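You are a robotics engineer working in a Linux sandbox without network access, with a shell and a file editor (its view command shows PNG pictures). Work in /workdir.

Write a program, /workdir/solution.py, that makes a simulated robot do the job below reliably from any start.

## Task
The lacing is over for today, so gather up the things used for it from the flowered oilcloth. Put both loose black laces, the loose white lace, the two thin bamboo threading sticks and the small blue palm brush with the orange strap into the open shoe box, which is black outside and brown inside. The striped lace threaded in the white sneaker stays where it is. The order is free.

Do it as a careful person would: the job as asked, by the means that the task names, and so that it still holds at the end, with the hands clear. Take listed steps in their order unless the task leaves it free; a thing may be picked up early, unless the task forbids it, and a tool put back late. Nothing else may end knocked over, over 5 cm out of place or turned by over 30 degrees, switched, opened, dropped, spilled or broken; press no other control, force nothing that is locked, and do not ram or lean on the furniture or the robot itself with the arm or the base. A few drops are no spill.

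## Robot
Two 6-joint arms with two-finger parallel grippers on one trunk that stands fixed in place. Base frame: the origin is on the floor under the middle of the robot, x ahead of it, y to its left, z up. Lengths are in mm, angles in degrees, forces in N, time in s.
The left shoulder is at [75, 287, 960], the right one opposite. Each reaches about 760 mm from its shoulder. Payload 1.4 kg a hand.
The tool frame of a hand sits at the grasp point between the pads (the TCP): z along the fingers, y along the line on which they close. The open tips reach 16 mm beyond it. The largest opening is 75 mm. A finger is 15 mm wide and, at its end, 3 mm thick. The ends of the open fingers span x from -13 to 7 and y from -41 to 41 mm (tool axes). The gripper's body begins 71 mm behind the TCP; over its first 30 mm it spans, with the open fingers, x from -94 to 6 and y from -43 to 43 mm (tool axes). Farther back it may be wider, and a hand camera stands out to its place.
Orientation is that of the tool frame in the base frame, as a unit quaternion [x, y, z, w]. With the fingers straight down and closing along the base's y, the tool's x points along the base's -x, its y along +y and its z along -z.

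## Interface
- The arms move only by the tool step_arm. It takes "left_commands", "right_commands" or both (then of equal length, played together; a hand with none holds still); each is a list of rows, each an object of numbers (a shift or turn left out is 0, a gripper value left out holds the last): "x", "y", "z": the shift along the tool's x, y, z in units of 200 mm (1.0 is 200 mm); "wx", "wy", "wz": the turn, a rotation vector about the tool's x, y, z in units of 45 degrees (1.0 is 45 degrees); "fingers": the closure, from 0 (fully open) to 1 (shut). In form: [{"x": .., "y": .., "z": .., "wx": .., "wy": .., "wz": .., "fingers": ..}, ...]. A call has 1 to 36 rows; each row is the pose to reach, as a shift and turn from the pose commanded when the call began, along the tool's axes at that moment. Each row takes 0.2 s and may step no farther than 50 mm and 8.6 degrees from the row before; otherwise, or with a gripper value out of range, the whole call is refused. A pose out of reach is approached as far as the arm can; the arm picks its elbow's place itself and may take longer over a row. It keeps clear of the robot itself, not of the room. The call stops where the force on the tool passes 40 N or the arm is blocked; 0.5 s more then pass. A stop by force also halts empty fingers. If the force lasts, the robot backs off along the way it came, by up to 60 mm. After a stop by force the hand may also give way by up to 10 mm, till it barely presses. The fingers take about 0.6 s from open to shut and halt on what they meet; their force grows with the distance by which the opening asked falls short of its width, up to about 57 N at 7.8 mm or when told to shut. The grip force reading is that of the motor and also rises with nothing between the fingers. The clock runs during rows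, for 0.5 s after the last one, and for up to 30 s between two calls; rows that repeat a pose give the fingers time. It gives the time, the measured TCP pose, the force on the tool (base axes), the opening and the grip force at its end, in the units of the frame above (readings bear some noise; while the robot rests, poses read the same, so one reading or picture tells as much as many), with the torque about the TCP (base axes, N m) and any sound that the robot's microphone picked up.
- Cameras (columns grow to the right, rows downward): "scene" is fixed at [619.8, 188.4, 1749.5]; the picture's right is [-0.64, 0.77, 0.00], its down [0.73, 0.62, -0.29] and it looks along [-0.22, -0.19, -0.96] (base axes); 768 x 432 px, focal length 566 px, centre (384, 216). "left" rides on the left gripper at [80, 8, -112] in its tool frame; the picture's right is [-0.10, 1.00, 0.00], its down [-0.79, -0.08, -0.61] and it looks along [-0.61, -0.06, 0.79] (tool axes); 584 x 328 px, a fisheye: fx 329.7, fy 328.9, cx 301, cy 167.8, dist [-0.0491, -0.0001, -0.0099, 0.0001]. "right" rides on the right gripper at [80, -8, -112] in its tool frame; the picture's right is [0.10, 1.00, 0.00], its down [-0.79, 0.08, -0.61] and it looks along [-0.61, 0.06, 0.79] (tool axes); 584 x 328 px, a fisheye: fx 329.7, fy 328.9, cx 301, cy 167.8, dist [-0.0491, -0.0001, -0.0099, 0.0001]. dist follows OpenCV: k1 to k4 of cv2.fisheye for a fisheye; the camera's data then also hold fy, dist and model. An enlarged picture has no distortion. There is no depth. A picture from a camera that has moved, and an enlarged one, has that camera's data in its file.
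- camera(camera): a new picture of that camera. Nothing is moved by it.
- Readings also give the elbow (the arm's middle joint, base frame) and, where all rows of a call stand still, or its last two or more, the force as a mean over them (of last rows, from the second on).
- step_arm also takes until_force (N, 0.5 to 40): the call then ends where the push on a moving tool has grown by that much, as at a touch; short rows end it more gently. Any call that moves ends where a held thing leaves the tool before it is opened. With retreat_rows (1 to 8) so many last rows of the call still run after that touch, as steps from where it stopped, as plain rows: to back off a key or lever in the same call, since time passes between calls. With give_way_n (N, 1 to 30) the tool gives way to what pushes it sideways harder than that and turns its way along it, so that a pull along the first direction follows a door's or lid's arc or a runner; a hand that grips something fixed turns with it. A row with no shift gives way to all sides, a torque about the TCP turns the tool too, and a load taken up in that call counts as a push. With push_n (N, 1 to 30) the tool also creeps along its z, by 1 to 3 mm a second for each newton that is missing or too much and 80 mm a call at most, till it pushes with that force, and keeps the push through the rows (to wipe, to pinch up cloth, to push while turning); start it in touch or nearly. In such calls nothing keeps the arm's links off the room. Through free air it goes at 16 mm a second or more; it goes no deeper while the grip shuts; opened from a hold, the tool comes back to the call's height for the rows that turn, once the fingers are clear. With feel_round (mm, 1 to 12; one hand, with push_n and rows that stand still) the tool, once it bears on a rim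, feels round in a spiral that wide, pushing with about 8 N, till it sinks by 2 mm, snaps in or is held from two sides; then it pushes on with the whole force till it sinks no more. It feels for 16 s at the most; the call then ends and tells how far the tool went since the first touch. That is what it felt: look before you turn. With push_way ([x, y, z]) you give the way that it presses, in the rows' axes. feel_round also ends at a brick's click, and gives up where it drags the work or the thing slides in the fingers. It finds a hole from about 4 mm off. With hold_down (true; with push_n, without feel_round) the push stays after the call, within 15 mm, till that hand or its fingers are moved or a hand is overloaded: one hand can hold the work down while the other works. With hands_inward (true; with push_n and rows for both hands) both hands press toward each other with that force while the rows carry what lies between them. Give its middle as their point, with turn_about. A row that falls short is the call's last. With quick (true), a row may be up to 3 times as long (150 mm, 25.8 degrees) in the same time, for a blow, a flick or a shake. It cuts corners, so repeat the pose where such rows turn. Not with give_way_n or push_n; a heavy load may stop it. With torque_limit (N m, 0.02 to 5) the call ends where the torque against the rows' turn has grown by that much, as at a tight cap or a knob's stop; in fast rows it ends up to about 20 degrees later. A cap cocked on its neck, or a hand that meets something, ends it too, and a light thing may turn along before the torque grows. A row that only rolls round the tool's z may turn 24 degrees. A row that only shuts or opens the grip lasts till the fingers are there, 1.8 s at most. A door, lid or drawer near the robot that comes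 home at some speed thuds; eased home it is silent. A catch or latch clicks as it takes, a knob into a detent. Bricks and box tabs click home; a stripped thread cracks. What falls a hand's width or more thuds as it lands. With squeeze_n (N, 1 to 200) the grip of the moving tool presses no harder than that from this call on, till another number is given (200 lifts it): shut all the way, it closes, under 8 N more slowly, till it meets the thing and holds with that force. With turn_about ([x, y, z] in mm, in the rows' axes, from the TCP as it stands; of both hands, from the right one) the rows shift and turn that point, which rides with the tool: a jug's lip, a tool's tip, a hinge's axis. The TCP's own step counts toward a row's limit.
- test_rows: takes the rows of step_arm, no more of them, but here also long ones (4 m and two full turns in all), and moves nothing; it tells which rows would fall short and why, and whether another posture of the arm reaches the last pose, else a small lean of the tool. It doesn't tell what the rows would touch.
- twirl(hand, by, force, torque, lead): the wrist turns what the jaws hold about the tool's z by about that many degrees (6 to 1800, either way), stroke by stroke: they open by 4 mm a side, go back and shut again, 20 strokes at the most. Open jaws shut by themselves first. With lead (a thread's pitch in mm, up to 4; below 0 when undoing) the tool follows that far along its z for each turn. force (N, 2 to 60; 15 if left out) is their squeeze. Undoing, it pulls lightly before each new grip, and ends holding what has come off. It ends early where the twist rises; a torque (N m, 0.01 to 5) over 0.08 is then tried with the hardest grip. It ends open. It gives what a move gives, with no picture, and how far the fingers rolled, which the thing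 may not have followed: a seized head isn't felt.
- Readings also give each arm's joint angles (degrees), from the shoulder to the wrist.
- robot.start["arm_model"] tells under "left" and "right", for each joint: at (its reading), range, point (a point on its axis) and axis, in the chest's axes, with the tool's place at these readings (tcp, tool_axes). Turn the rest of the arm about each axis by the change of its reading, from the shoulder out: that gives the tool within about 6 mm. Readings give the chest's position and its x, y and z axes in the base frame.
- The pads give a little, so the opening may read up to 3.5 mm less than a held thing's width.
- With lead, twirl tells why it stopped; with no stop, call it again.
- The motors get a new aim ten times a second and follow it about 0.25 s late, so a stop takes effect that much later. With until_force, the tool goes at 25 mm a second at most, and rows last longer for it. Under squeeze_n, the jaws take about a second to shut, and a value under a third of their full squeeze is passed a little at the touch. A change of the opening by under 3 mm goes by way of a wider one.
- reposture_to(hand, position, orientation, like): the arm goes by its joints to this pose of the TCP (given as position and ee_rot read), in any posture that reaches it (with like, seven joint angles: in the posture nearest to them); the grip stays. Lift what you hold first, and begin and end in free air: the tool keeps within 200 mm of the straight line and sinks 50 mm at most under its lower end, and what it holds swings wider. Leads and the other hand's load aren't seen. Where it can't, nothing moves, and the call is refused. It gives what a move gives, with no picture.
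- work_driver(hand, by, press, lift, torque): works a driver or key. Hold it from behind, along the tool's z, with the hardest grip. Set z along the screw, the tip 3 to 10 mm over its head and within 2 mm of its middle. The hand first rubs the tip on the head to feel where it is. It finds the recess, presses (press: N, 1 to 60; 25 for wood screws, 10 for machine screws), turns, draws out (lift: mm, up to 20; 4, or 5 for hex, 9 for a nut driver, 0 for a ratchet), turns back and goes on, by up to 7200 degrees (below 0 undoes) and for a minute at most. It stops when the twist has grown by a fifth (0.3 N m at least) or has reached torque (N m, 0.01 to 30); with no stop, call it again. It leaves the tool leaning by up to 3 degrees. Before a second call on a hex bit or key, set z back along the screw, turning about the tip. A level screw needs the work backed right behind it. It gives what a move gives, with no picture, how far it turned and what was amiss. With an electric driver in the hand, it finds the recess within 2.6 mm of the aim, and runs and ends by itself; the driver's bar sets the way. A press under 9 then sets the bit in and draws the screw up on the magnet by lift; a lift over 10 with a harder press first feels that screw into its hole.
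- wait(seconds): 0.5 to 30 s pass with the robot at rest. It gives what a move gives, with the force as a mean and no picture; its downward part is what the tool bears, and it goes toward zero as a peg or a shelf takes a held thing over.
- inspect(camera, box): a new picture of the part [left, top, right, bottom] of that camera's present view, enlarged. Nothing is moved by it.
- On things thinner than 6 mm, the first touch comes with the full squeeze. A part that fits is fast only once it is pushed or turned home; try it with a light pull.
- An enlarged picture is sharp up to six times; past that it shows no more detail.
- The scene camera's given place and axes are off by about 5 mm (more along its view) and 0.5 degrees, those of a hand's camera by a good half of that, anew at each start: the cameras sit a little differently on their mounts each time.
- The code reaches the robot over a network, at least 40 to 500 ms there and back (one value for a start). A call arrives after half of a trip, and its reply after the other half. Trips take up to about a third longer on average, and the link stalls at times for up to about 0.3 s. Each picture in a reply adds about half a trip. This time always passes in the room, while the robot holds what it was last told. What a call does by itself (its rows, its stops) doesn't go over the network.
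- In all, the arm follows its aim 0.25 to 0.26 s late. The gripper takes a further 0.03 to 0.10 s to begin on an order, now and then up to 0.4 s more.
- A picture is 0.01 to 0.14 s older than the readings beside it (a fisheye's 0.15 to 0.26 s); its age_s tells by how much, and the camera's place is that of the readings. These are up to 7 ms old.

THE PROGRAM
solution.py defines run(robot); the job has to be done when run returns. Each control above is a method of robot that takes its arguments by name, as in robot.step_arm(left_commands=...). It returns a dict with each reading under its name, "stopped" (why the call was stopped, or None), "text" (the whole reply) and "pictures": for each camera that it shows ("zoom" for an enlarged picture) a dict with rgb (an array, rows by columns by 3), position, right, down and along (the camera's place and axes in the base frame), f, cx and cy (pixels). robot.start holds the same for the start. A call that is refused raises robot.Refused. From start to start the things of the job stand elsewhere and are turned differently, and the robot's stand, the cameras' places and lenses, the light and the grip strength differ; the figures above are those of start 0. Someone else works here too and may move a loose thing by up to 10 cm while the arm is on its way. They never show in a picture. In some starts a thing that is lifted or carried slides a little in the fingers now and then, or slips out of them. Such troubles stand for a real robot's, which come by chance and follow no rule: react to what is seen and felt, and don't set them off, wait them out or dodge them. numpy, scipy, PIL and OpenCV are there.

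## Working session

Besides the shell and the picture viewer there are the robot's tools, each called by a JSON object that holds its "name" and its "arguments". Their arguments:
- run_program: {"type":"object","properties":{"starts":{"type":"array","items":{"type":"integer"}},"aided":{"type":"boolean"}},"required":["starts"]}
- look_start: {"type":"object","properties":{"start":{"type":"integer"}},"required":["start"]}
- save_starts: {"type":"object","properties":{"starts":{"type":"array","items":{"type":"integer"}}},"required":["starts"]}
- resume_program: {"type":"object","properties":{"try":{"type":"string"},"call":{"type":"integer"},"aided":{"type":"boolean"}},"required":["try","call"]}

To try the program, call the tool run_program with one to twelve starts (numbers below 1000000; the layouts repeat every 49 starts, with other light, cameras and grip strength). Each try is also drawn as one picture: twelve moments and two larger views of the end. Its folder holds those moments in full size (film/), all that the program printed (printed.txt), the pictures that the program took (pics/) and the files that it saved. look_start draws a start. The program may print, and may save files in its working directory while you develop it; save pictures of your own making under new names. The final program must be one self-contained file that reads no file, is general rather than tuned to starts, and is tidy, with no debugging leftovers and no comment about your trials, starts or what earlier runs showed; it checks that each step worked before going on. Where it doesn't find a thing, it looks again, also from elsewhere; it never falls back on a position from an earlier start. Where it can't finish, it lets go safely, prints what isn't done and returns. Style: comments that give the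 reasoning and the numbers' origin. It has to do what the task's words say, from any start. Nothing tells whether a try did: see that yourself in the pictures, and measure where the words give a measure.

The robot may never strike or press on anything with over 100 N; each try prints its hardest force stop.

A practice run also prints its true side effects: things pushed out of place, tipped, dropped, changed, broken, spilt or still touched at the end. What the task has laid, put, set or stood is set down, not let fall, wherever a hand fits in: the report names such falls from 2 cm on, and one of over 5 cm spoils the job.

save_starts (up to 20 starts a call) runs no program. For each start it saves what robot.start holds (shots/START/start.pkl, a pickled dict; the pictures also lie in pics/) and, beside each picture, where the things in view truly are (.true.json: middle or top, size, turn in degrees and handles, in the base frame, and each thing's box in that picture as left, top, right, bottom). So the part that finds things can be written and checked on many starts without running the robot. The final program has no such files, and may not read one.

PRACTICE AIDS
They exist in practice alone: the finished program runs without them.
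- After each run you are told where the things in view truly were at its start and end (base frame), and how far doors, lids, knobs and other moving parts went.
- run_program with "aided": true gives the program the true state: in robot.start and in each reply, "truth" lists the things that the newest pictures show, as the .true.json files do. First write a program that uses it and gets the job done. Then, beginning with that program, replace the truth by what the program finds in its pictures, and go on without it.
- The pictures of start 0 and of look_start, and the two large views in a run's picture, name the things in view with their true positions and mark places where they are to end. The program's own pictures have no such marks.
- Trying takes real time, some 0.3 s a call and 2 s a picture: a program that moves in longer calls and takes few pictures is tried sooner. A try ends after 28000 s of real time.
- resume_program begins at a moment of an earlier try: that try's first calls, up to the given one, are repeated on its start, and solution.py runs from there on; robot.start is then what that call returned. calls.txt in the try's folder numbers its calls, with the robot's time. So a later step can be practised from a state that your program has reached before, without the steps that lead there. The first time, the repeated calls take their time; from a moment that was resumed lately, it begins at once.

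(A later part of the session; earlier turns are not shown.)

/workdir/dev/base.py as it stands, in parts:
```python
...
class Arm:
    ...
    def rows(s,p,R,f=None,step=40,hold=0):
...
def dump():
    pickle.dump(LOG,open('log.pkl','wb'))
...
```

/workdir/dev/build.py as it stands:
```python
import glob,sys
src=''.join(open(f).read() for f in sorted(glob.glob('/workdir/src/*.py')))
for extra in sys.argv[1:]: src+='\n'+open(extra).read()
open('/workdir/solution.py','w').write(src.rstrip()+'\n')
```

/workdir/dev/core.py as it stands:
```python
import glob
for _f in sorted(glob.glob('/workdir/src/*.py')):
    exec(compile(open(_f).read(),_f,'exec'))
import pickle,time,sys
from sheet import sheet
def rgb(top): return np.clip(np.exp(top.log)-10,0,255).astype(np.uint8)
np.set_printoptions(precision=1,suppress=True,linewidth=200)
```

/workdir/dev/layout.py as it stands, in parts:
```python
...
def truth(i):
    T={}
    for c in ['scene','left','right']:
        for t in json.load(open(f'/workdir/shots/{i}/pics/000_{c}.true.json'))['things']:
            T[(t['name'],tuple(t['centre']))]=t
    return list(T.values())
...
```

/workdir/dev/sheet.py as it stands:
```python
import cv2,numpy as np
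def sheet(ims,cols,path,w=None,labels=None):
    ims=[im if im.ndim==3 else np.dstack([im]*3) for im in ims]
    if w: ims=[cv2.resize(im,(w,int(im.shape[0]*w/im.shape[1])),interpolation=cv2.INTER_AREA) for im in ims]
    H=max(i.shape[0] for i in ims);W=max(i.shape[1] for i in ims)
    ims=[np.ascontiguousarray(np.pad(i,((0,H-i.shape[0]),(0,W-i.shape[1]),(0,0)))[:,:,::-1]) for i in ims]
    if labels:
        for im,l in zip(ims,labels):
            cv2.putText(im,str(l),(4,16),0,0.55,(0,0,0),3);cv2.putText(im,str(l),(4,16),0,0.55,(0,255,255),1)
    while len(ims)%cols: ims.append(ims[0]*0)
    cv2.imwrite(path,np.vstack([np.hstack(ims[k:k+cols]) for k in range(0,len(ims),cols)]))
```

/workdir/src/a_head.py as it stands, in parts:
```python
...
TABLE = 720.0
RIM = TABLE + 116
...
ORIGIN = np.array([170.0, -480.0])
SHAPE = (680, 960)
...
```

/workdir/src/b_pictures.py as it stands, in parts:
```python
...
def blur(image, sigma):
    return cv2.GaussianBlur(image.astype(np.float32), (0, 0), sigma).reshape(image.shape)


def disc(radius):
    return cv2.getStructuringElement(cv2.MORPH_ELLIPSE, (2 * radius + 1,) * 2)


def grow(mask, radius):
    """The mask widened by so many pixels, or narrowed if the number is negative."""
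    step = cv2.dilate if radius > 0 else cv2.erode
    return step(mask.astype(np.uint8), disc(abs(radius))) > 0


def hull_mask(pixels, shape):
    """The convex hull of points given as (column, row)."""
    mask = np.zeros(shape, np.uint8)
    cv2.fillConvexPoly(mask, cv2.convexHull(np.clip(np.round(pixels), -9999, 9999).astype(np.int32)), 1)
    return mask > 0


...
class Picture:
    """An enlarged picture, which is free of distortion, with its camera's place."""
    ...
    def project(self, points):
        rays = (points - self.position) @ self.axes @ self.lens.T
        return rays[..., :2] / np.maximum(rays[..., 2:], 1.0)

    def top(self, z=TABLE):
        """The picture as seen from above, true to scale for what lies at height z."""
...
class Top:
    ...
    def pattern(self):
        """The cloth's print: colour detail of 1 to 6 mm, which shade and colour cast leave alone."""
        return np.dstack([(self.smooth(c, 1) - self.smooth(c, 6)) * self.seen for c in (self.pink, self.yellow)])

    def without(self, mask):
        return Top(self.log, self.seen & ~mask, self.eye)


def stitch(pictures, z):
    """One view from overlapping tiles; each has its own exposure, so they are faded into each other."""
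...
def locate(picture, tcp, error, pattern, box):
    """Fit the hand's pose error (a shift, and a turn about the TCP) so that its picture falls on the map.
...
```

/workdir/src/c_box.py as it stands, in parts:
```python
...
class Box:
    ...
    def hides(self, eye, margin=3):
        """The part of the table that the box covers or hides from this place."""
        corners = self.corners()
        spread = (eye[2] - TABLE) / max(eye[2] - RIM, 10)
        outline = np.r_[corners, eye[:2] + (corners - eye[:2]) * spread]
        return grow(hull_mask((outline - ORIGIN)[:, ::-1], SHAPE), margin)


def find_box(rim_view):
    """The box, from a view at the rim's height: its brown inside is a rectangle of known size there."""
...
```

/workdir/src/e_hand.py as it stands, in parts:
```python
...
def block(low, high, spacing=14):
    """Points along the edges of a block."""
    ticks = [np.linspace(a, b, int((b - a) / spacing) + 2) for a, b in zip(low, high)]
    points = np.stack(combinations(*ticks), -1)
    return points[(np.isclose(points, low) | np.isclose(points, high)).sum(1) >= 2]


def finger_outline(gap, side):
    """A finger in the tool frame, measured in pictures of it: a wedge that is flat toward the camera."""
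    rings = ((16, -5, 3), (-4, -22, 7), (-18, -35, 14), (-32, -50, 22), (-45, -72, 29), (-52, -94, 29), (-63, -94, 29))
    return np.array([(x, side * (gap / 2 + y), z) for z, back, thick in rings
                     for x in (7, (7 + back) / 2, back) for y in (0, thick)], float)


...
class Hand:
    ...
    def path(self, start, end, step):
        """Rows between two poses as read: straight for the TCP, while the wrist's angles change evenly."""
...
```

{"name": "run_program", "arguments": {"starts": [1,2,3,4,7,9,10,13,16,23,24,30]}}

```text
start 1: the program ran to its end; ended at 38 s after 25 calls; force stops 0; side effects: none; picture: runs/008_start1/film.png
truly, at the start (base frame, mm): black lace middle [370.0, 221.0, 725.0]; shoe box middle [386.0, -42.0, 778.0], turned -87.0 degrees; black lace middle [495.0, 225.0, 725.0]; bamboo lacing stick middle [410.0, -215.0, 722.0], turned -180.0 degrees; short bamboo stick middle [369.0, 148.0, 722.0], turned -1.0 degrees; white lace middle [369.0, -303.0, 727.0]; blue palm brush middle [542.0, -198.0, 734.0], turned -66.0 degrees
truly, at the end (base frame, mm): black lace middle [370.0, 221.0, 725.0]; shoe box middle [386.0, -42.0, 778.0], turned -87.0 degrees; black lace middle [495.0, 225.0, 725.0]; bamboo lacing stick middle [410.0, -215.0, 722.0], turned -180.0 degrees; short bamboo stick middle [369.0, 148.0, 722.0], turned -1.0 degrees; white lace middle [369.0, -303.0, 727.0]; blue palm brush middle [542.0, -198.0, 734.0], turned -66.0 degrees

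start 2: the program crashed; ended at 32 s after 20 calls; force stops 0; side effects: none; picture: runs/008_start2/film.png
truly, at the start (base frame, mm): black lace middle [370.0, 271.0, 725.0]; shoe box middle [442.0, -37.0, 778.0], turned 1.0 degrees; black lace middle [495.0, 275.0, 725.0]; bamboo lacing stick middle [388.0, -159.0, 722.0], turned -6.0 degrees; short bamboo stick middle [342.0, 174.0, 722.0], turned 35.0 degrees; white lace middle [369.0, -253.0, 727.0]; blue palm brush middle [525.0, -246.0, 734.0], turned 159.0 degrees
truly, at the end (base frame, mm): black lace middle [370.0, 271.0, 725.0]; shoe box middle [442.0, -37.0, 778.0], turned 1.0 degrees; black lace middle [495.0, 275.0, 725.0]; bamboo lacing stick middle [388.0, -159.0, 722.0], turned -6.0 degrees; short bamboo stick middle [342.0, 174.0, 722.0], turned 35.0 degrees; white lace middle [369.0, -253.0, 727.0]; blue palm brush middle [525.0, -246.0, 734.0], turned 159.0 degrees; striped lace middle [771.0, -47.0, 750.0]; white sneaker middle [759.0, 5.0, 773.0], turned 126.0 degrees
Traceback (most recent call last):
  File "solution.py", line 448, in run
    h.move((tip+[0,0,30],ax),(tip,ax))
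    ~~~~~~^^^^^^^^^^^^^^^^^^^^^^^^^^^^
  File "solution.py", line 412, in move
    self.play(rows[1:] + rows[-1:])
    ~~~~~~~~~^^^^^^^^^^^^^^^^^^^^^^
  File "solution.py", line 394, in play
    raise Setback(f"the {self.side} arm stopped: {reply['stopped'] or 'short of its goal'}")
<run_path>.Setback: the right arm stopped: short of its goal

start 3: the program crashed; ended at 20 s after 14 calls; force stops 0; side effects: none; picture: runs/008_start3/film.png
truly, at the start (base frame, mm): black lace middle [420.0, 221.0, 725.0]; shoe box middle [453.0, -42.0, 778.0], turned 88.0 degrees; black lace middle [545.0, 225.0, 725.0]; bamboo lacing stick middle [410.0, -256.0, 722.0], turned 4.0 degrees; short bamboo stick middle [430.0, 125.0, 722.0], turned -180.0 degrees; white lace middle [419.0, -302.0, 727.0]; blue palm brush middle [616.0, -187.0, 735.0], turned -85.0 degrees
truly, at the end (base frame, mm): black lace middle [420.0, 221.0, 725.0]; shoe box middle [453.0, -42.0, 778.0], turned 88.0 degrees; black lace middle [545.0, 225.0, 725.0]; bamboo lacing stick middle [410.0, -256.0, 722.0], turned 4.0 degrees; short bamboo stick middle [430.0, 125.0, 722.0], turned -180.0 degrees; white lace middle [419.0, -302.0, 727.0]; blue palm brush middle [616.0, -187.0, 735.0], turned -85.0 degrees; cream polishing rag middle [778.0, 333.0, 726.0], its own corners [[857.0, 307.0, 723.0], [855.0, 309.0, 729.0], [706.0, 297.0, 729.0], [708.0, 294.0, 723.0]], 55% lying open; white sneaker middle [809.0, -45.0, 773.0], turned 126.0 degrees; striped lace middle [821.0, -97.0, 750.0]
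Traceback (most recent call last):
  File "solution.py", line 450, in run
    h.open_to(0)
    ~~~~~~~~~^^^
  File "solution.py", line 416, in open_to
    self.play([self.aim], **options)
    ~~~~~~~~~^^^^^^^^^^^^^^^^^^^^^^^
  File "solution.py", line 394, in play
    raise Setback(f"the {self.side} arm stopped: {reply['stopped'] or 'short of its goal'}")
<run_path>.Setback: the left arm stopped: short of its goal

start 4: the program ran to its end; ended at 43 s after 25 calls; force stops 0; side effects: none; picture: runs/008_start4/film.png
truly, at the start (base frame, mm): black lace middle [370.0, 271.0, 725.0]; shoe box middle [414.0, 4.0, 778.0], turned 95.0 degrees; black lace middle [495.0, 275.0, 725.0]; bamboo lacing stick middle [445.0, -194.0, 722.0], turned -9.0 degrees; short bamboo stick middle [380.0, 175.0, 722.0], turned -180.0 degrees; white lace middle [369.0, -253.0, 727.0]; blue palm brush middle [444.0, -290.0, 734.0], turned 81.0 degrees
truly, at the end (base frame, mm): black lace middle [370.0, 271.0, 725.0]; shoe box middle [414.0, 4.0, 778.0], turned 95.0 degrees; black lace middle [495.0, 275.0, 725.0]; bamboo lacing stick middle [445.0, -194.0, 722.0], turned -9.0 degrees; short bamboo stick middle [380.0, 175.0, 722.0], turned -180.0 degrees; white lace middle [369.0, -253.0, 727.0]; blue palm brush middle [444.0, -290.0, 734.0], turned 81.0 degrees

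start 7: the program ran to its end; ended at 43 s after 24 calls; force stops 0; side effects: none; picture: runs/008_start7/film.png
truly, at the start (base frame, mm): black lace middle [420.0, 271.0, 725.0]; shoe box middle [480.0, -6.0, 778.0], turned 174.0 degrees; black lace middle [545.0, 275.0, 725.0]; bamboo lacing stick middle [582.0, -125.0, 722.0], turned 4.0 degrees; short bamboo stick middle [443.0, 160.0, 722.0], turned 147.0 degrees; white lace middle [419.0, -253.0, 727.0]; blue palm brush middle [518.0, -223.0, 734.0], turned -164.0 degrees
truly, at the end (base frame, mm): black lace middle [420.0, 271.0, 725.0]; shoe box middle [480.0, -6.0, 778.0], turned 174.0 degrees; black lace middle [545.0, 275.0, 725.0]; bamboo lacing stick middle [582.0, -125.0, 722.0], turned 4.0 degrees; short bamboo stick middle [443.0, 160.0, 722.0], turned 147.0 degrees; white lace middle [419.0, -253.0, 727.0]; blue palm brush middle [518.0, -223.0, 734.0], turned -164.0 degrees

start 9: the program ran to its end; ended at 45 s after 24 calls; force stops 0; side effects: none; picture: runs/008_start9/film.png
truly, at the start (base frame, mm): black lace middle [420.0, 221.0, 725.0]; shoe box middle [498.0, -70.0, 778.0], turned -1.0 degrees; black lace middle [545.0, 225.0, 725.0]; bamboo lacing stick middle [422.0, -189.0, 722.0], turned 11.0 degrees; short bamboo stick middle [386.0, 109.0, 722.0], turned 151.0 degrees; white lace middle [419.0, -302.0, 727.0]; blue palm brush middle [509.0, -348.0, 734.0], turned -73.0 degrees
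truly, at the end (base frame, mm): black lace middle [420.0, 221.0, 725.0]; shoe box middle [498.0, -70.0, 778.0], turned -1.0 degrees; black lace middle [545.0, 225.0, 725.0]; bamboo lacing stick middle [422.0, -189.0, 722.0], turned 11.0 degrees; short bamboo stick middle [386.0, 109.0, 722.0], turned 151.0 degrees; white lace middle [419.0, -302.0, 727.0]; blue palm brush middle [509.0, -348.0, 734.0], turned -73.0 degrees

start 10: the program ran to its end; ended at 42 s after 24 calls; force stops 0; side effects: none; picture: runs/008_start10/film.png
truly, at the start (base frame, mm): black lace middle [420.0, 271.0, 725.0]; shoe box middle [504.0, -13.0, 778.0], turned 6.0 degrees; black lace middle [545.0, 275.0, 725.0]; bamboo lacing stick middle [464.0, -150.0, 722.0], turned -5.0 degrees; short bamboo stick middle [460.0, 155.0, 722.0], turned -20.0 degrees; white lace middle [419.0, -253.0, 727.0]; blue palm brush middle [493.0, -255.0, 734.0], turned -85.0 degrees
truly, at the end (base frame, mm): black lace middle [420.0, 271.0, 725.0]; shoe box middle [504.0, -13.0, 778.0], turned 6.0 degrees; black lace middle [545.0, 275.0, 725.0]; bamboo lacing stick middle [464.0, -150.0, 722.0], turned -5.0 degrees; short bamboo stick middle [460.0, 155.0, 722.0], turned -20.0 degrees; white lace middle [419.0, -253.0, 727.0]; blue palm brush middle [493.0, -255.0, 734.0], turned -85.0 degrees

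start 13: the program ran to its end; ended at 42 s after 26 calls; force stops 0; side effects: none; picture: runs/008_start13/film.png
truly, at the start (base frame, mm): black lace middle [320.0, 221.0, 725.0]; shoe box middle [395.0, -39.0, 778.0], turned 94.0 degrees; black lace middle [445.0, 225.0, 725.0]; bamboo lacing stick middle [360.0, -215.0, 722.0], turned -180.0 degrees; short bamboo stick middle [330.0, 125.0, 722.0], turned -180.0 degrees; white lace middle [319.0, -303.0, 727.0]; blue palm brush middle [421.0, -347.0, 734.0], turned 57.0 degrees
truly, at the end (base frame, mm): black lace middle [320.0, 221.0, 725.0]; shoe box middle [395.0, -39.0, 778.0], turned 94.0 degrees; black lace middle [445.0, 225.0, 725.0]; bamboo lacing stick middle [360.0, -215.0, 722.0], turned -180.0 degrees; short bamboo stick middle [330.0, 125.0, 722.0], turned -180.0 degrees; white lace middle [319.0, -303.0, 727.0]; blue palm brush middle [421.0, -347.0, 734.0], turned 57.0 degrees

start 16: the program crashed; ended at 33 s after 17 calls; force stops 0; side effects: none; picture: runs/008_start16/film.png
truly, at the start (base frame, mm): black lace middle [420.0, 271.0, 725.0]; shoe box middle [524.0, 8.0, 778.0], turned 92.0 degrees; black lace middle [545.0, 275.0, 725.0]; bamboo lacing stick middle [460.0, -165.0, 722.0], turned -180.0 degrees; short bamboo stick middle [430.0, 175.0, 722.0], turned -180.0 degrees; white lace middle [419.0, -253.0, 727.0]; blue palm brush middle [510.0, -284.0, 734.0], turned 69.0 degrees
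truly, at the end (base frame, mm): black lace middle [420.0, 271.0, 725.0]; shoe box middle [524.0, 8.0, 778.0], turned 92.0 degrees; black lace middle [545.0, 275.0, 725.0]; bamboo lacing stick middle [460.0, -165.0, 722.0], turned -180.0 degrees; short bamboo stick middle [430.0, 175.0, 722.0], turned -180.0 degrees; white lace middle [419.0, -253.0, 727.0]; blue palm brush middle [510.0, -284.0, 734.0], turned 69.0 degrees; striped lace middle [821.0, -47.0, 750.0]; white sneaker middle [809.0, 5.0, 773.0], turned 126.0 degrees
Traceback (most recent call last):
  File "solution.py", line 448, in run
    h.move((tip+[0,0,30],ax),(tip,ax))
    ~~~~~~^^^^^^^^^^^^^^^^^^^^^^^^^^^^
  File "solution.py", line 412, in move
    self.play(rows[1:] + rows[-1:])
    ~~~~~~~~~^^^^^^^^^^^^^^^^^^^^^^
  File "solution.py", line 394, in play
    raise Setback(f"the {self.side} arm stopped: {reply['stopped'] or 'short of its goal'}")
<run_path>.Setback: the right arm stopped: short of its goal

start 23: the program ran to its end; ended at 41 s after 26 calls; force stops 0; side effects: none; picture: runs/008_start23/film.png
truly, at the start (base frame, mm): black lace middle [420.0, 271.0, 725.0]; shoe box middle [532.0, -4.0, 778.0], turned 89.0 degrees; black lace middle [545.0, 275.0, 725.0]; bamboo lacing stick middle [469.0, -182.0, 722.0], turned -2.0 degrees; short bamboo stick middle [388.0, 108.0, 722.0], turned 76.0 degrees; white lace middle [419.0, -253.0, 727.0]; blue palm brush middle [557.0, -246.0, 734.0], turned 165.0 degrees
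truly, at the end (base frame, mm): black lace middle [420.0, 271.0, 725.0]; shoe box middle [532.0, -4.0, 778.0], turned 89.0 degrees; black lace middle [545.0, 275.0, 725.0]; bamboo lacing stick middle [469.0, -182.0, 722.0], turned -2.0 degrees; short bamboo stick middle [388.0, 108.0, 722.0], turned 76.0 degrees; white lace middle [419.0, -253.0, 727.0]; blue palm brush middle [557.0, -246.0, 734.0], turned 165.0 degrees

start 24: the program ran to its end; ended at 41 s after 24 calls; force stops 0; side effects: none; picture: runs/008_start24/film.png
truly, at the start (base frame, mm): black lace middle [320.0, 221.0, 725.0]; shoe box middle [377.0, -42.0, 778.0], turned -166.0 degrees; black lace middle [445.0, 225.0, 725.0]; bamboo lacing stick middle [360.0, -215.0, 722.0], turned -180.0 degrees; short bamboo stick middle [374.0, 114.0, 722.0], turned -172.0 degrees; white lace middle [319.0, -303.0, 727.0]; blue palm brush middle [559.0, -342.0, 735.0], turned -165.0 degrees
truly, at the end (base frame, mm): black lace middle [320.0, 221.0, 725.0]; shoe box middle [377.0, -42.0, 778.0], turned -166.0 degrees; black lace middle [445.0, 225.0, 725.0]; bamboo lacing stick middle [360.0, -215.0, 722.0], turned -180.0 degrees; short bamboo stick middle [374.0, 114.0, 722.0], turned -172.0 degrees; white lace middle [319.0, -303.0, 727.0]; blue palm brush middle [559.0, -342.0, 735.0], turned -165.0 degrees

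start 30: the program crashed; ended at 20 s after 13 calls; force stops 0; side effects: none; picture: runs/008_start30/film.png
truly, at the start (base frame, mm): black lace middle [370.0, 271.0, 725.0]; shoe box middle [444.0, 61.0, 778.0], turned 4.0 degrees; black lace middle [495.0, 275.0, 725.0]; bamboo lacing stick middle [389.0, -103.0, 722.0], turned 2.0 degrees; short bamboo stick middle [380.0, 175.0, 722.0], turned -180.0 degrees; white lace middle [369.0, -253.0, 727.0]; blue palm brush middle [546.0, -190.0, 735.0], turned -125.0 degrees
truly, at the end (base frame, mm): black lace middle [370.0, 271.0, 725.0]; shoe box middle [444.0, 61.0, 778.0], turned 4.0 degrees; black lace middle [495.0, 275.0, 725.0]; bamboo lacing stick middle [389.0, -103.0, 722.0], turned 2.0 degrees; short bamboo stick middle [380.0, 175.0, 722.0], turned -180.0 degrees; white lace middle [369.0, -253.0, 727.0]; blue palm brush middle [546.0, -190.0, 735.0], turned -125.0 degrees; cream polishing rag middle [728.0, 383.0, 726.0], its own corners [[807.0, 357.0, 723.0], [805.0, 358.0, 729.0], [656.0, 346.0, 729.0], [658.0, 344.0, 723.0]], 55% lying open; white sneaker middle [759.0, 5.0, 773.0], turned 126.0 degrees; striped lace middle [771.0, -47.0, 750.0]
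Traceback (most recent call last):
  File "solution.py", line 448, in run
    h.move((tip+[0,0,30],ax),(tip,ax))
    ~~~~~~^^^^^^^^^^^^^^^^^^^^^^^^^^^^
  File "solution.py", line 412, in move
    self.play(rows[1:] + rows[-1:])
    ~~~~~~~~~^^^^^^^^^^^^^^^^^^^^^^
  File "solution.py", line 394, in play
    raise Setback(f"the {self.side} arm stopped: {reply['stopped'] or 'short of its goal'}")
<run_path>.Setback: the left arm stopped: short of its goal
```

```bash
ls /workdir/runs
```

```text
002_start1
004_start0
005_start0
006_start0
007_start13
007_start2
008_start1
008_start10
008_start13
008_start16
008_start2
008_start23
008_start24
008_start3
008_start30
008_start4
008_start7
008_start9
```

```bash
cd /workdir; cat > dev/x_log.py <<'E'
import pickle as _pickle, traceback as _tb, builtins as _bi
_inner_run=run
_LOG=open('trace.txt','w')
def note(*a):
    _bi.print(*a,file=_LOG,flush=True)
_DUMP=[]
class _Spy:
    def __init__(s,robot): s._r=robot;s.start=robot.start;s.Refused=robot.Refused;s.n=0
    def __getattr__(s,name):
        f=getattr(s._r,name)
        def g(**kw):
            s.n+=1
            try: r=f(**kw)
            except s.Refused as e:
                note(s.n,name,'REFUSED',e);raise
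            if name=='step_arm':
                side='left' if 'left_commands' in kw else 'right';rows=kw[side+'_commands'];l=rows[-1]
                extra=[t for t in r['text'].split('\n') if not t.startswith(('time','left_','right_','chest','left joints allow','right joints allow'))]
                note(s.n,f"t={r['time']}",side,len(rows),'rows d',np.round([l['x']*200,l['y']*200,l['z']*200],1),'->',r[side+'_position'],'F',r[side+'_force'],'gap',r[side+'_finger_gap'],r[side+'_gripper_force'],{k:v for k,v in kw.items() if 'commands' not in k} or '',r['stopped'] or '',extra or '')
            else: note(s.n,name,kw)
            return r
        return g
def run(robot):
    np.set_printoptions(precision=1,suppress=True,linewidth=200)
    try: _inner_run(_Spy(robot))
    except Exception:
        note(_tb.format_exc());_bi.print('CRASH',_tb.format_exc()[-300:])
    _pickle.dump(_DUMP,open('dump.pkl','wb'))
E
cd dev; python3 build.py x_collect.py x_log.py
```

```text
(no output)
```

{"name": "run_program", "arguments": {"starts": [3,2]}}

```text
start 3: the program ran to its end; ended at 20 s after 14 calls; force stops 0; side effects: none; picture: runs/009_start3/film.png
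truly, at the start (base frame, mm): black lace middle [420.0, 221.0, 725.0]; shoe box middle [453.0, -42.0, 778.0], turned 88.0 degrees; black lace middle [545.0, 225.0, 725.0]; bamboo lacing stick middle [410.0, -256.0, 722.0], turned 4.0 degrees; short bamboo stick middle [430.0, 125.0, 722.0], turned -180.0 degrees; white lace middle [419.0, -302.0, 727.0]; blue palm brush middle [616.0, -187.0, 735.0], turned -85.0 degrees
truly, at the end (base frame, mm): black lace middle [420.0, 221.0, 725.0]; shoe box middle [453.0, -42.0, 778.0], turned 88.0 degrees; black lace middle [545.0, 225.0, 725.0]; bamboo lacing stick middle [410.0, -256.0, 722.0], turned 4.0 degrees; short bamboo stick middle [430.0, 125.0, 722.0], turned -180.0 degrees; white lace middle [419.0, -302.0, 727.0]; blue palm brush middle [616.0, -187.0, 735.0], turned -85.0 degrees; cream polishing rag middle [778.0, 333.0, 726.0], its own corners [[857.0, 307.0, 723.0], [855.0, 309.0, 729.0], [706.0, 297.0, 729.0], [708.0, 294.0, 723.0]], 55% lying open; white sneaker middle [809.0, -45.0, 773.0], turned 126.0 degrees; striped lace middle [821.0, -97.0, 750.0]
CRASH lution.py", line 416, in open_to
    self.play([self.aim], **options)
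    ~~~~~~~~~^^^^^^^^^^^^^^^^^^^^^^^
  File "solution.py", line 394, in play
    raise Setback(f"the {self.side} arm stopped: {reply['stopped'] or 'short of its goal'}")
<run_path>.Setback: the left arm stopped: short of its goal

start 2: the program ran to its end; ended at 33 s after 20 calls; force stops 0; side effects: none; picture: runs/009_start2/film.png
truly, at the start (base frame, mm): black lace middle [370.0, 271.0, 725.0]; shoe box middle [442.0, -37.0, 778.0], turned 1.0 degrees; black lace middle [495.0, 275.0, 725.0]; bamboo lacing stick middle [388.0, -159.0, 722.0], turned -6.0 degrees; short bamboo stick middle [342.0, 174.0, 722.0], turned 35.0 degrees; white lace middle [369.0, -253.0, 727.0]; blue palm brush middle [525.0, -246.0, 734.0], turned 159.0 degrees
truly, at the end (base frame, mm): black lace middle [370.0, 271.0, 725.0]; shoe box middle [442.0, -37.0, 778.0], turned 1.0 degrees; black lace middle [495.0, 275.0, 725.0]; bamboo lacing stick middle [388.0, -159.0, 722.0], turned -6.0 degrees; short bamboo stick middle [342.0, 174.0, 722.0], turned 35.0 degrees; white lace middle [369.0, -253.0, 727.0]; blue palm brush middle [525.0, -246.0, 734.0], turned 159.0 degrees; striped lace middle [771.0, -47.0, 750.0]; white sneaker middle [759.0, 5.0, 773.0], turned 126.0 degrees
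CRASH  "solution.py", line 412, in move
    self.play(rows[1:] + rows[-1:])
    ~~~~~~~~~^^^^^^^^^^^^^^^^^^^^^^
  File "solution.py", line 394, in play
    raise Setback(f"the {self.side} arm stopped: {reply['stopped'] or 'short of its goal'}")
<run_path>.Setback: the right arm stopped: short of its goal
```

```bash
cd /workdir; grep -v inspect runs/009_start3/trace.txt | head -8;  grep -v inspect runs/009_start2/trace.txt | head -10
```

```text
1 t=3.2 left 13 rows d [115.1 127.2  12.1] -> [189.8, 429.6, 1015.7] F [1.1, 0.4, 0.4] gap 75.0 0.1   
2 t=8.3 right 22 rows d [  93.9 -253.    10.7] -> [187.0, -425.7, 1014.3] F [0.0, 2.1, -1.7] gap 75.0 0.1   
10 t=15.8 left 19 rows d [ -11.4 -356.4  123.8] -> [466.8, 200.4, 902.5] F [-2.1, -0.2, 0.6] gap 75.0 0.1   
12 t=18.0 left 9 rows d [-124.5    0.     0.6] -> [572.5, 199.1, 909.4] F [7.9, -1.9, -0.9] gap 75.0 0.0   ["left hand out of reach, approached as far as the arm can: row 6 (row 6: the arm can't take that pose from this posture; short by 11.0 mm and 1.0 degrees)"]
14 t=19.6 left 1 rows d [0. 0. 0.] -> [583.6, 197.8, 941.4] F [0.1, 0.1, 1.8] gap 0.0 42.2   
Traceback (most recent call last):
  File "solution.py", line 480, in run
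    try: _inner_run(_Spy(robot))
1 t=6.4 left 29 rows d [ 73.9 353.2   6.6] -> [185.9, 425.6, 1014.9] F [-1.5, -1.8, -2.5] gap 75.0 0.0   
2 t=11.6 right 23 rows d [ 113.8 -283.    10.6] -> [186.1, -426.7, 1016.9] F [0.5, 1.3, -0.1] gap 75.0 0.2   
10 t=17.6 left 23 rows d [  77.1 -353.9  108.2] -> [401.4, 138.7, 900.9] F [-0.2, 1.4, 2.1] gap 75.0 0.1   
12 t=19.9 left 8 rows d [-127.2    0.     0.1] -> [522.6, 135.1, 885.3] F [9.1, -3.3, 1.5] gap 75.0 0.2   
14 t=21.1 left 1 rows d [0. 0. 0.] -> [524.8, 136.5, 894.6] F [-6.7, 1.3, -1.8] gap 0.0 42.9   
16 t=22.4 left 1 rows d [0. 0. 0.] -> [523.5, 137.7, 890.6] F [-2.8, 1.1, -1.3] gap 75.0 0.0   
17 t=26.5 left 18 rows d [ 311.1  290.7 -176.7] -> [188.6, 428.5, 1012.8] F [1.4, -0.7, -1.9] gap 75.0 0.0   
18 t=30.7 right 18 rows d [ 13.5 289.4 119.4] -> [399.3, -230.9, 901.2] F [0.2, -0.3, 1.0] gap 75.0 0.0   
20 t=32.6 right 8 rows d [-128.6    0.    -0. ] -> [542.4, -223.6, 924.2] F [-5.8, -1.0, -3.1] gap 75.0 0.0   ['right hand out of reach, approached as far as the arm can: row 5 (row 5: joint 4 at its end (1 is at the shoulder); short by 7.0 mm and 0.0 degrees)']
Traceback (most recent call last):
```

```bash
cd /workdir/dev; cat > data.py <<'E'
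from core import *
import os,json
from layout import truth
def get(run):
    f=f'/workdir/v/cache_{run}.pkl'
    if os.path.exists(f): return pickle.load(open(f,'rb'))
    D=pickle.load(open(f'/workdir/runs/{run}/log.pkl','rb'))
    pics=[Picture(t) for t in D['tiles']];box=find_box(stitch(pics,RIM));top=stitch(pics,TABLE);pat=top.without(box.hides(top.eye)).pattern()
    H=[];err={'left':np.zeros(6),'right':np.zeros(6)}
    for side,tcp,tool,gap,z in D['hand']+D['tips']:
        p=Picture(z)
        for part in (finger_outline(gap, -1), finger_outline(gap, 1), block((-94, -70, -75), (7, 70, -55))):
            p.usable &= ~grow(hull_mask(p.project(tcp + part @ tool.T), p.usable.shape), 12)
        t=time.time();e=locate(p,tcp,err[side],pat,box);print(run,side,tcp,e,round(time.time()-t,1))
        if e is not None: err[side]=e
        H.append((side,z,p.position,p.axes,p.usable))
    out=(D,box.centre,box.yaw,H);pickle.dump(out,open(f,'wb'));return out
def load(run):
    D,c,y,H=get(run);box=Box(c,y);pics=[Picture(t) for t in D['tiles']];HP=[]
    for side,z,pos,ax,us in H:
        p=Picture(z);p.position,p.axes,p.usable=pos,ax,us;HP.append(p)
    T=truth(int(run.split('start')[1]));off=c-[t for t in T if t['name']=='shoe box'][0]['centre'][:2]
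    return pics,box,HP,T,off
RUNS=[f'008_start{i}' for i in (1,4,7,9,10,13,23,24)]
if __name__=='__main__':
    ims=[]
    for run in RUNS:
        pics,box,HP,T,off=load(run);top=stitch(pics,TABLE)
        ims.append(rgb(top)[50:600,50:910])
        v=np.zeros(SHAPE+(3,),np.uint8)
        for p in HP[:4][::-1]:
            t=p.top().without(box.hides(p.position));v[t.seen]=rgb(t)[t.seen]
        ims.append(v[50:600,50:910])
    sheet(ims[:8],2,'/workdir/v/a.png',w=760);sheet(ims[8:],2,'/workdir/v/b.png',w=760)
E
python3 data.py
```

```text
008_start1 left [398.4 202.5 900.6] [-5.6 -4.4 -0.7 -3.1 -3.1  0.5] 0.7
008_start1 left [525.4 198.3 904.7] [-6.3 -4.   1.1 -3.  -3.  -0.3] 0.6
008_start1 right [ 398.5 -291.2  900.8] [-7.6 -4.6  4.1 -2.6 -2.1  0.6] 0.6
008_start1 right [ 525.2 -289.2  893.2] [-8.6 -1.1  3.6 -2.7 -1.8  0.6] 0.6
008_start1 left [523.4 199.1 898.1] [-6.9 -4.3  0.6 -3.  -3.  -0.3] 0.6
008_start1 right [ 525.3 -289.2  891. ] [-8.7 -1.6  3.7 -2.6 -1.7  0.5] 0.6
008_start4 left [429.9 256.1 902.9] [ 0.1  3.2  2.9  0.7  0.5 -2.3] 0.6
008_start4 left [554.7 253.3 897.9] [-0.3 -0.6  1.1  1.1  0.8 -2.3] 0.6
008_start4 right [ 429.2 -241.7  900.8] [-1.4  1.1 -0.4 -1.2  2.  -3.6] 0.6
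008_start4 right [ 552.5 -237.8  887.7] [-1.9  4.9 -3.9 -0.6  2.5 -3.5] 0.6
008_start4 left [553.9 254.1 894.8] [-0.3 -0.3  0.8  1.1  0.8 -2.3] 0.6
008_start4 right [ 553.1 -238.2  888.9] [-1.9  4.6 -4.1 -0.6  2.5 -3.5] 0.6
008_start7 left [437.1 198.3 901.1] [ 3.9 15.3 -2.5 -0.   1.4 -3.5] 0.7
008_start7 left [560.2 193.8 889.3] [ 3.9 12.7 -4.8  0.6  1.8 -3.8] 0.6
008_start7 right [ 438.7 -194.   901.4] [-1.1  3.5 -2.1 -2.4  0.1  0.9] 0.6
008_start7 right [ 561.  -191.5  891.5] [-0.6  7.3 -3.7 -2.5  0.5  0.8] 0.6
008_start7 left [562.4 195.1 894.8] [ 4.3 12.4 -4.3  0.9  1.7 -3.7] 0.6
008_start7 right [ 561.7 -191.9  893.1] [-0.2  7.  -3.4 -2.4  0.5  0.8] 0.6
008_start9 left [457.1 114.4 895.7] [-6.2  7.3 -1.8 -0.3  1.7 -1.2] 0.6
008_start9 left [574.1 113.3 888.6] [-8.3  4.6 -5.2  0.4  2.1 -1.8] 0.6
008_start9 right [ 456.2 -252.7  901.9] [-8.3  2.1 -2.2  0.5  2.3  0.2] 0.6
008_start9 right [ 576.3 -248.5  888. ] [-9.4  4.4 -6.8  0.2  2.7  0.8] 0.6
008_start9 left [574.3 113.5 890.5] [-8.5  4.4 -5.1  0.4  2.  -1.8] 0.6
008_start9 right [ 577.5 -248.8  888.5] [-9.3  4.  -6.5  0.3  2.7  0.8] 0.6
008_start10 left [454.  178.8 901.7] [-11.1  -1.    3.4  -2.1   2.7   5.4] 0.6
008_start10 left [576.1 174.6 894.8] [-13.8  -2.6  -3.1  -3.5   3.1   4.1] 0.5
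008_start10 right [ 453.4 -216.1  901.1] [-3.7 -4.3 -9.4  0.8  2.4 -2.9] 0.6
008_start10 right [ 575.7 -211.6  889.3] [ -4.2  -3.6 -15.4   1.5   3.6  -1.9] 0.6
008_start10 left [575.8 175.1 889.8] [-14.2  -2.5  -3.   -3.5   3.    4.1] 0.6
008_start10 right [ 576.2 -211.6  888.5] [ -2.7  -3.4 -12.7   1.6   2.8  -1.8] 0.6
008_start13 left [407.3 214.3 902. ] [-1.9  3.3 -2.5 -0.1  0.6  0.8] 0.6
008_start13 left [530.8 212.4 890.7] [-3.2  1.8 -2.5 -0.4  1.1  0.4] 0.6
008_start13 right [ 405.7 -280.2  900.3] [-6.8  7.7  1.5 -0.6 -0.9 -0.7] 0.6
008_start13 right [ 533.2 -276.7  896.6] [-8.4 11.7  1.  -0.5 -0.6 -0.7] 0.6
008_start13 left [531.2 213.4 890.9] [-3.1  2.2 -2.2 -0.4  1.2  0.4] 0.6
008_start13 right [ 531.4 -277.9  894. ] [-8.4 11.7  1.  -0.5 -0.6 -0.7] 0.6
008_start23 left [552.6 236.9 888.1] [-2.2  1.9  0.5  1.   0.5 -2.4] 0.6
008_start23 left [672.5 231.4 880.9] [-0.4 -0.5 -1.   2.   1.6 -2.1] 0.5
008_start23 right [ 554.4 -249.2  886.3] [-0.4 -6.1 -9.8 -1.4  4.5  4. ] 0.6
008_start23 right [ 677.3 -245.3  883. ] [  1.8  -1.4 -17.4  -2.9   4.7   3.9] 0.6
008_start23 left [673.8 232.2 884.2] [-0.  -0.5 -0.6  2.   1.7 -2.1] 0.5
008_start23 right [ 677.  -246.8  883.8] [  2.2  -1.8 -17.8  -3.    4.8   3.9] 0.6
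008_start24 left [328.1 170.4 900.2] [ 2.9 -5.5 -1.4 -0.7 -2.1 -0.8] 0.6
008_start24 left [456.  169.2 902.5] [ 4.5 -6.4 -0.4 -0.4 -1.9 -1.1] 0.7
008_start24 right [ 327.3 -261.4  899. ] [ -1.7 -11.9   3.7  -1.8  -0.1   0.9] 0.7
008_start24 right [ 457.2 -258.3  900.7] [-0.5 -7.7  3.6 -2.   0.2  1.2] 0.7
008_start24 left [455.6 169.4 900.6] [ 4.7 -6.5 -0.8 -0.4 -1.8 -1.2] 0.7
008_start24 right [ 457.  -258.5  898.5] [-0.6 -7.4  3.8 -2.1  0.1  1.2] 0.6
```

View /workdir/v/a.png

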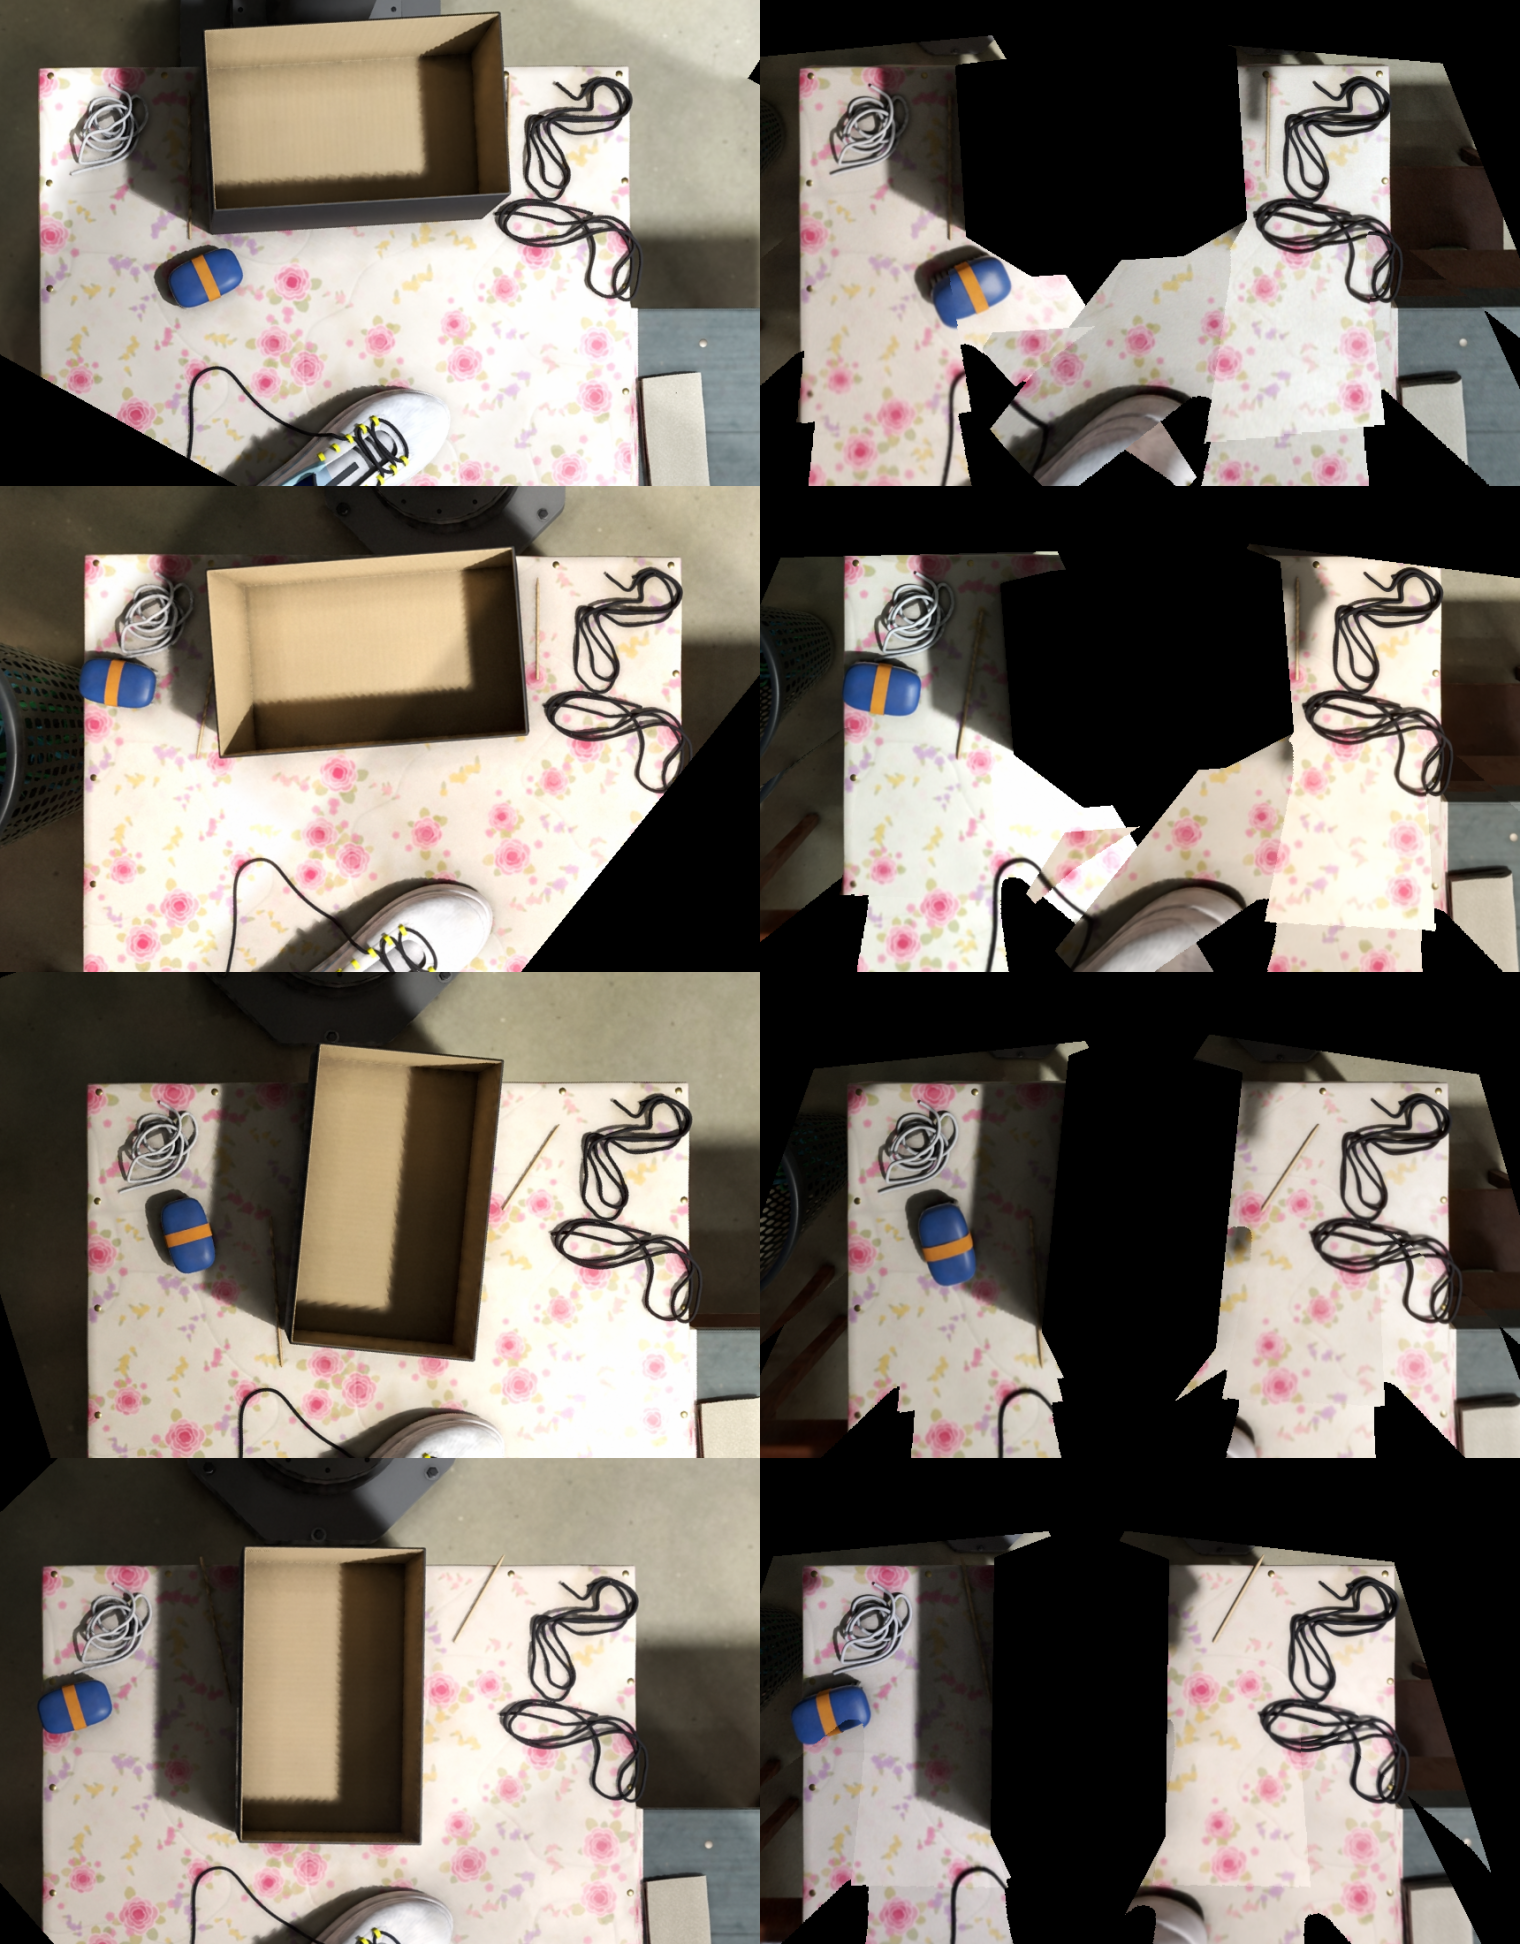

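```bash
cd /workdir/dev; cat > t4.py <<'E'
from data import *
ims=[]
def ridge(im,s):
    g=blur(im,s);xx=cv2.Sobel(g,-1,2,0)/4;yy=cv2.Sobel(g,-1,0,2)/4;xy=cv2.Sobel(g,-1,1,1)/4
    m=(xx+yy)/2;d=np.sqrt(((xx-yy)/2)**2+xy**2);return (m+d)*s*s,(m-d)*s*s
u8=lambda a:np.clip(a,0,255).astype(np.uint8)
for run in [RUNS[k] for k in (0,2,4,5,7)]:
    pics,box,HP,T,off=load(run);w=np.array([t for t in T if t['name']=='white lace'][0]['centre'][:2])+off-ORIGIN
    i,j=int(w[0]),int(w[1]);sl=(slice(max(i-90,0),i+130),slice(j-80,j+140))
    for top in (stitch(pics,TABLE),HP[2].top()):
        hi,lo=ridge(top.light,1.5);warm=top.pink+top.yellow
        bh=cv2.morphologyEx(blur(top.light,.7),cv2.MORPH_BLACKHAT,disc(9))
        ims+=[rgb(top)[sl],u8(np.dstack([hi*1000,-lo*1000,bh*0]))[sl],u8(128+(warm-np.median(warm[sl]))*700)[sl],u8(bh*160)[sl]]
sheet(ims,8,'/workdir/v/a.png')
E
python3 t4.py
```

```text
(no output)
```

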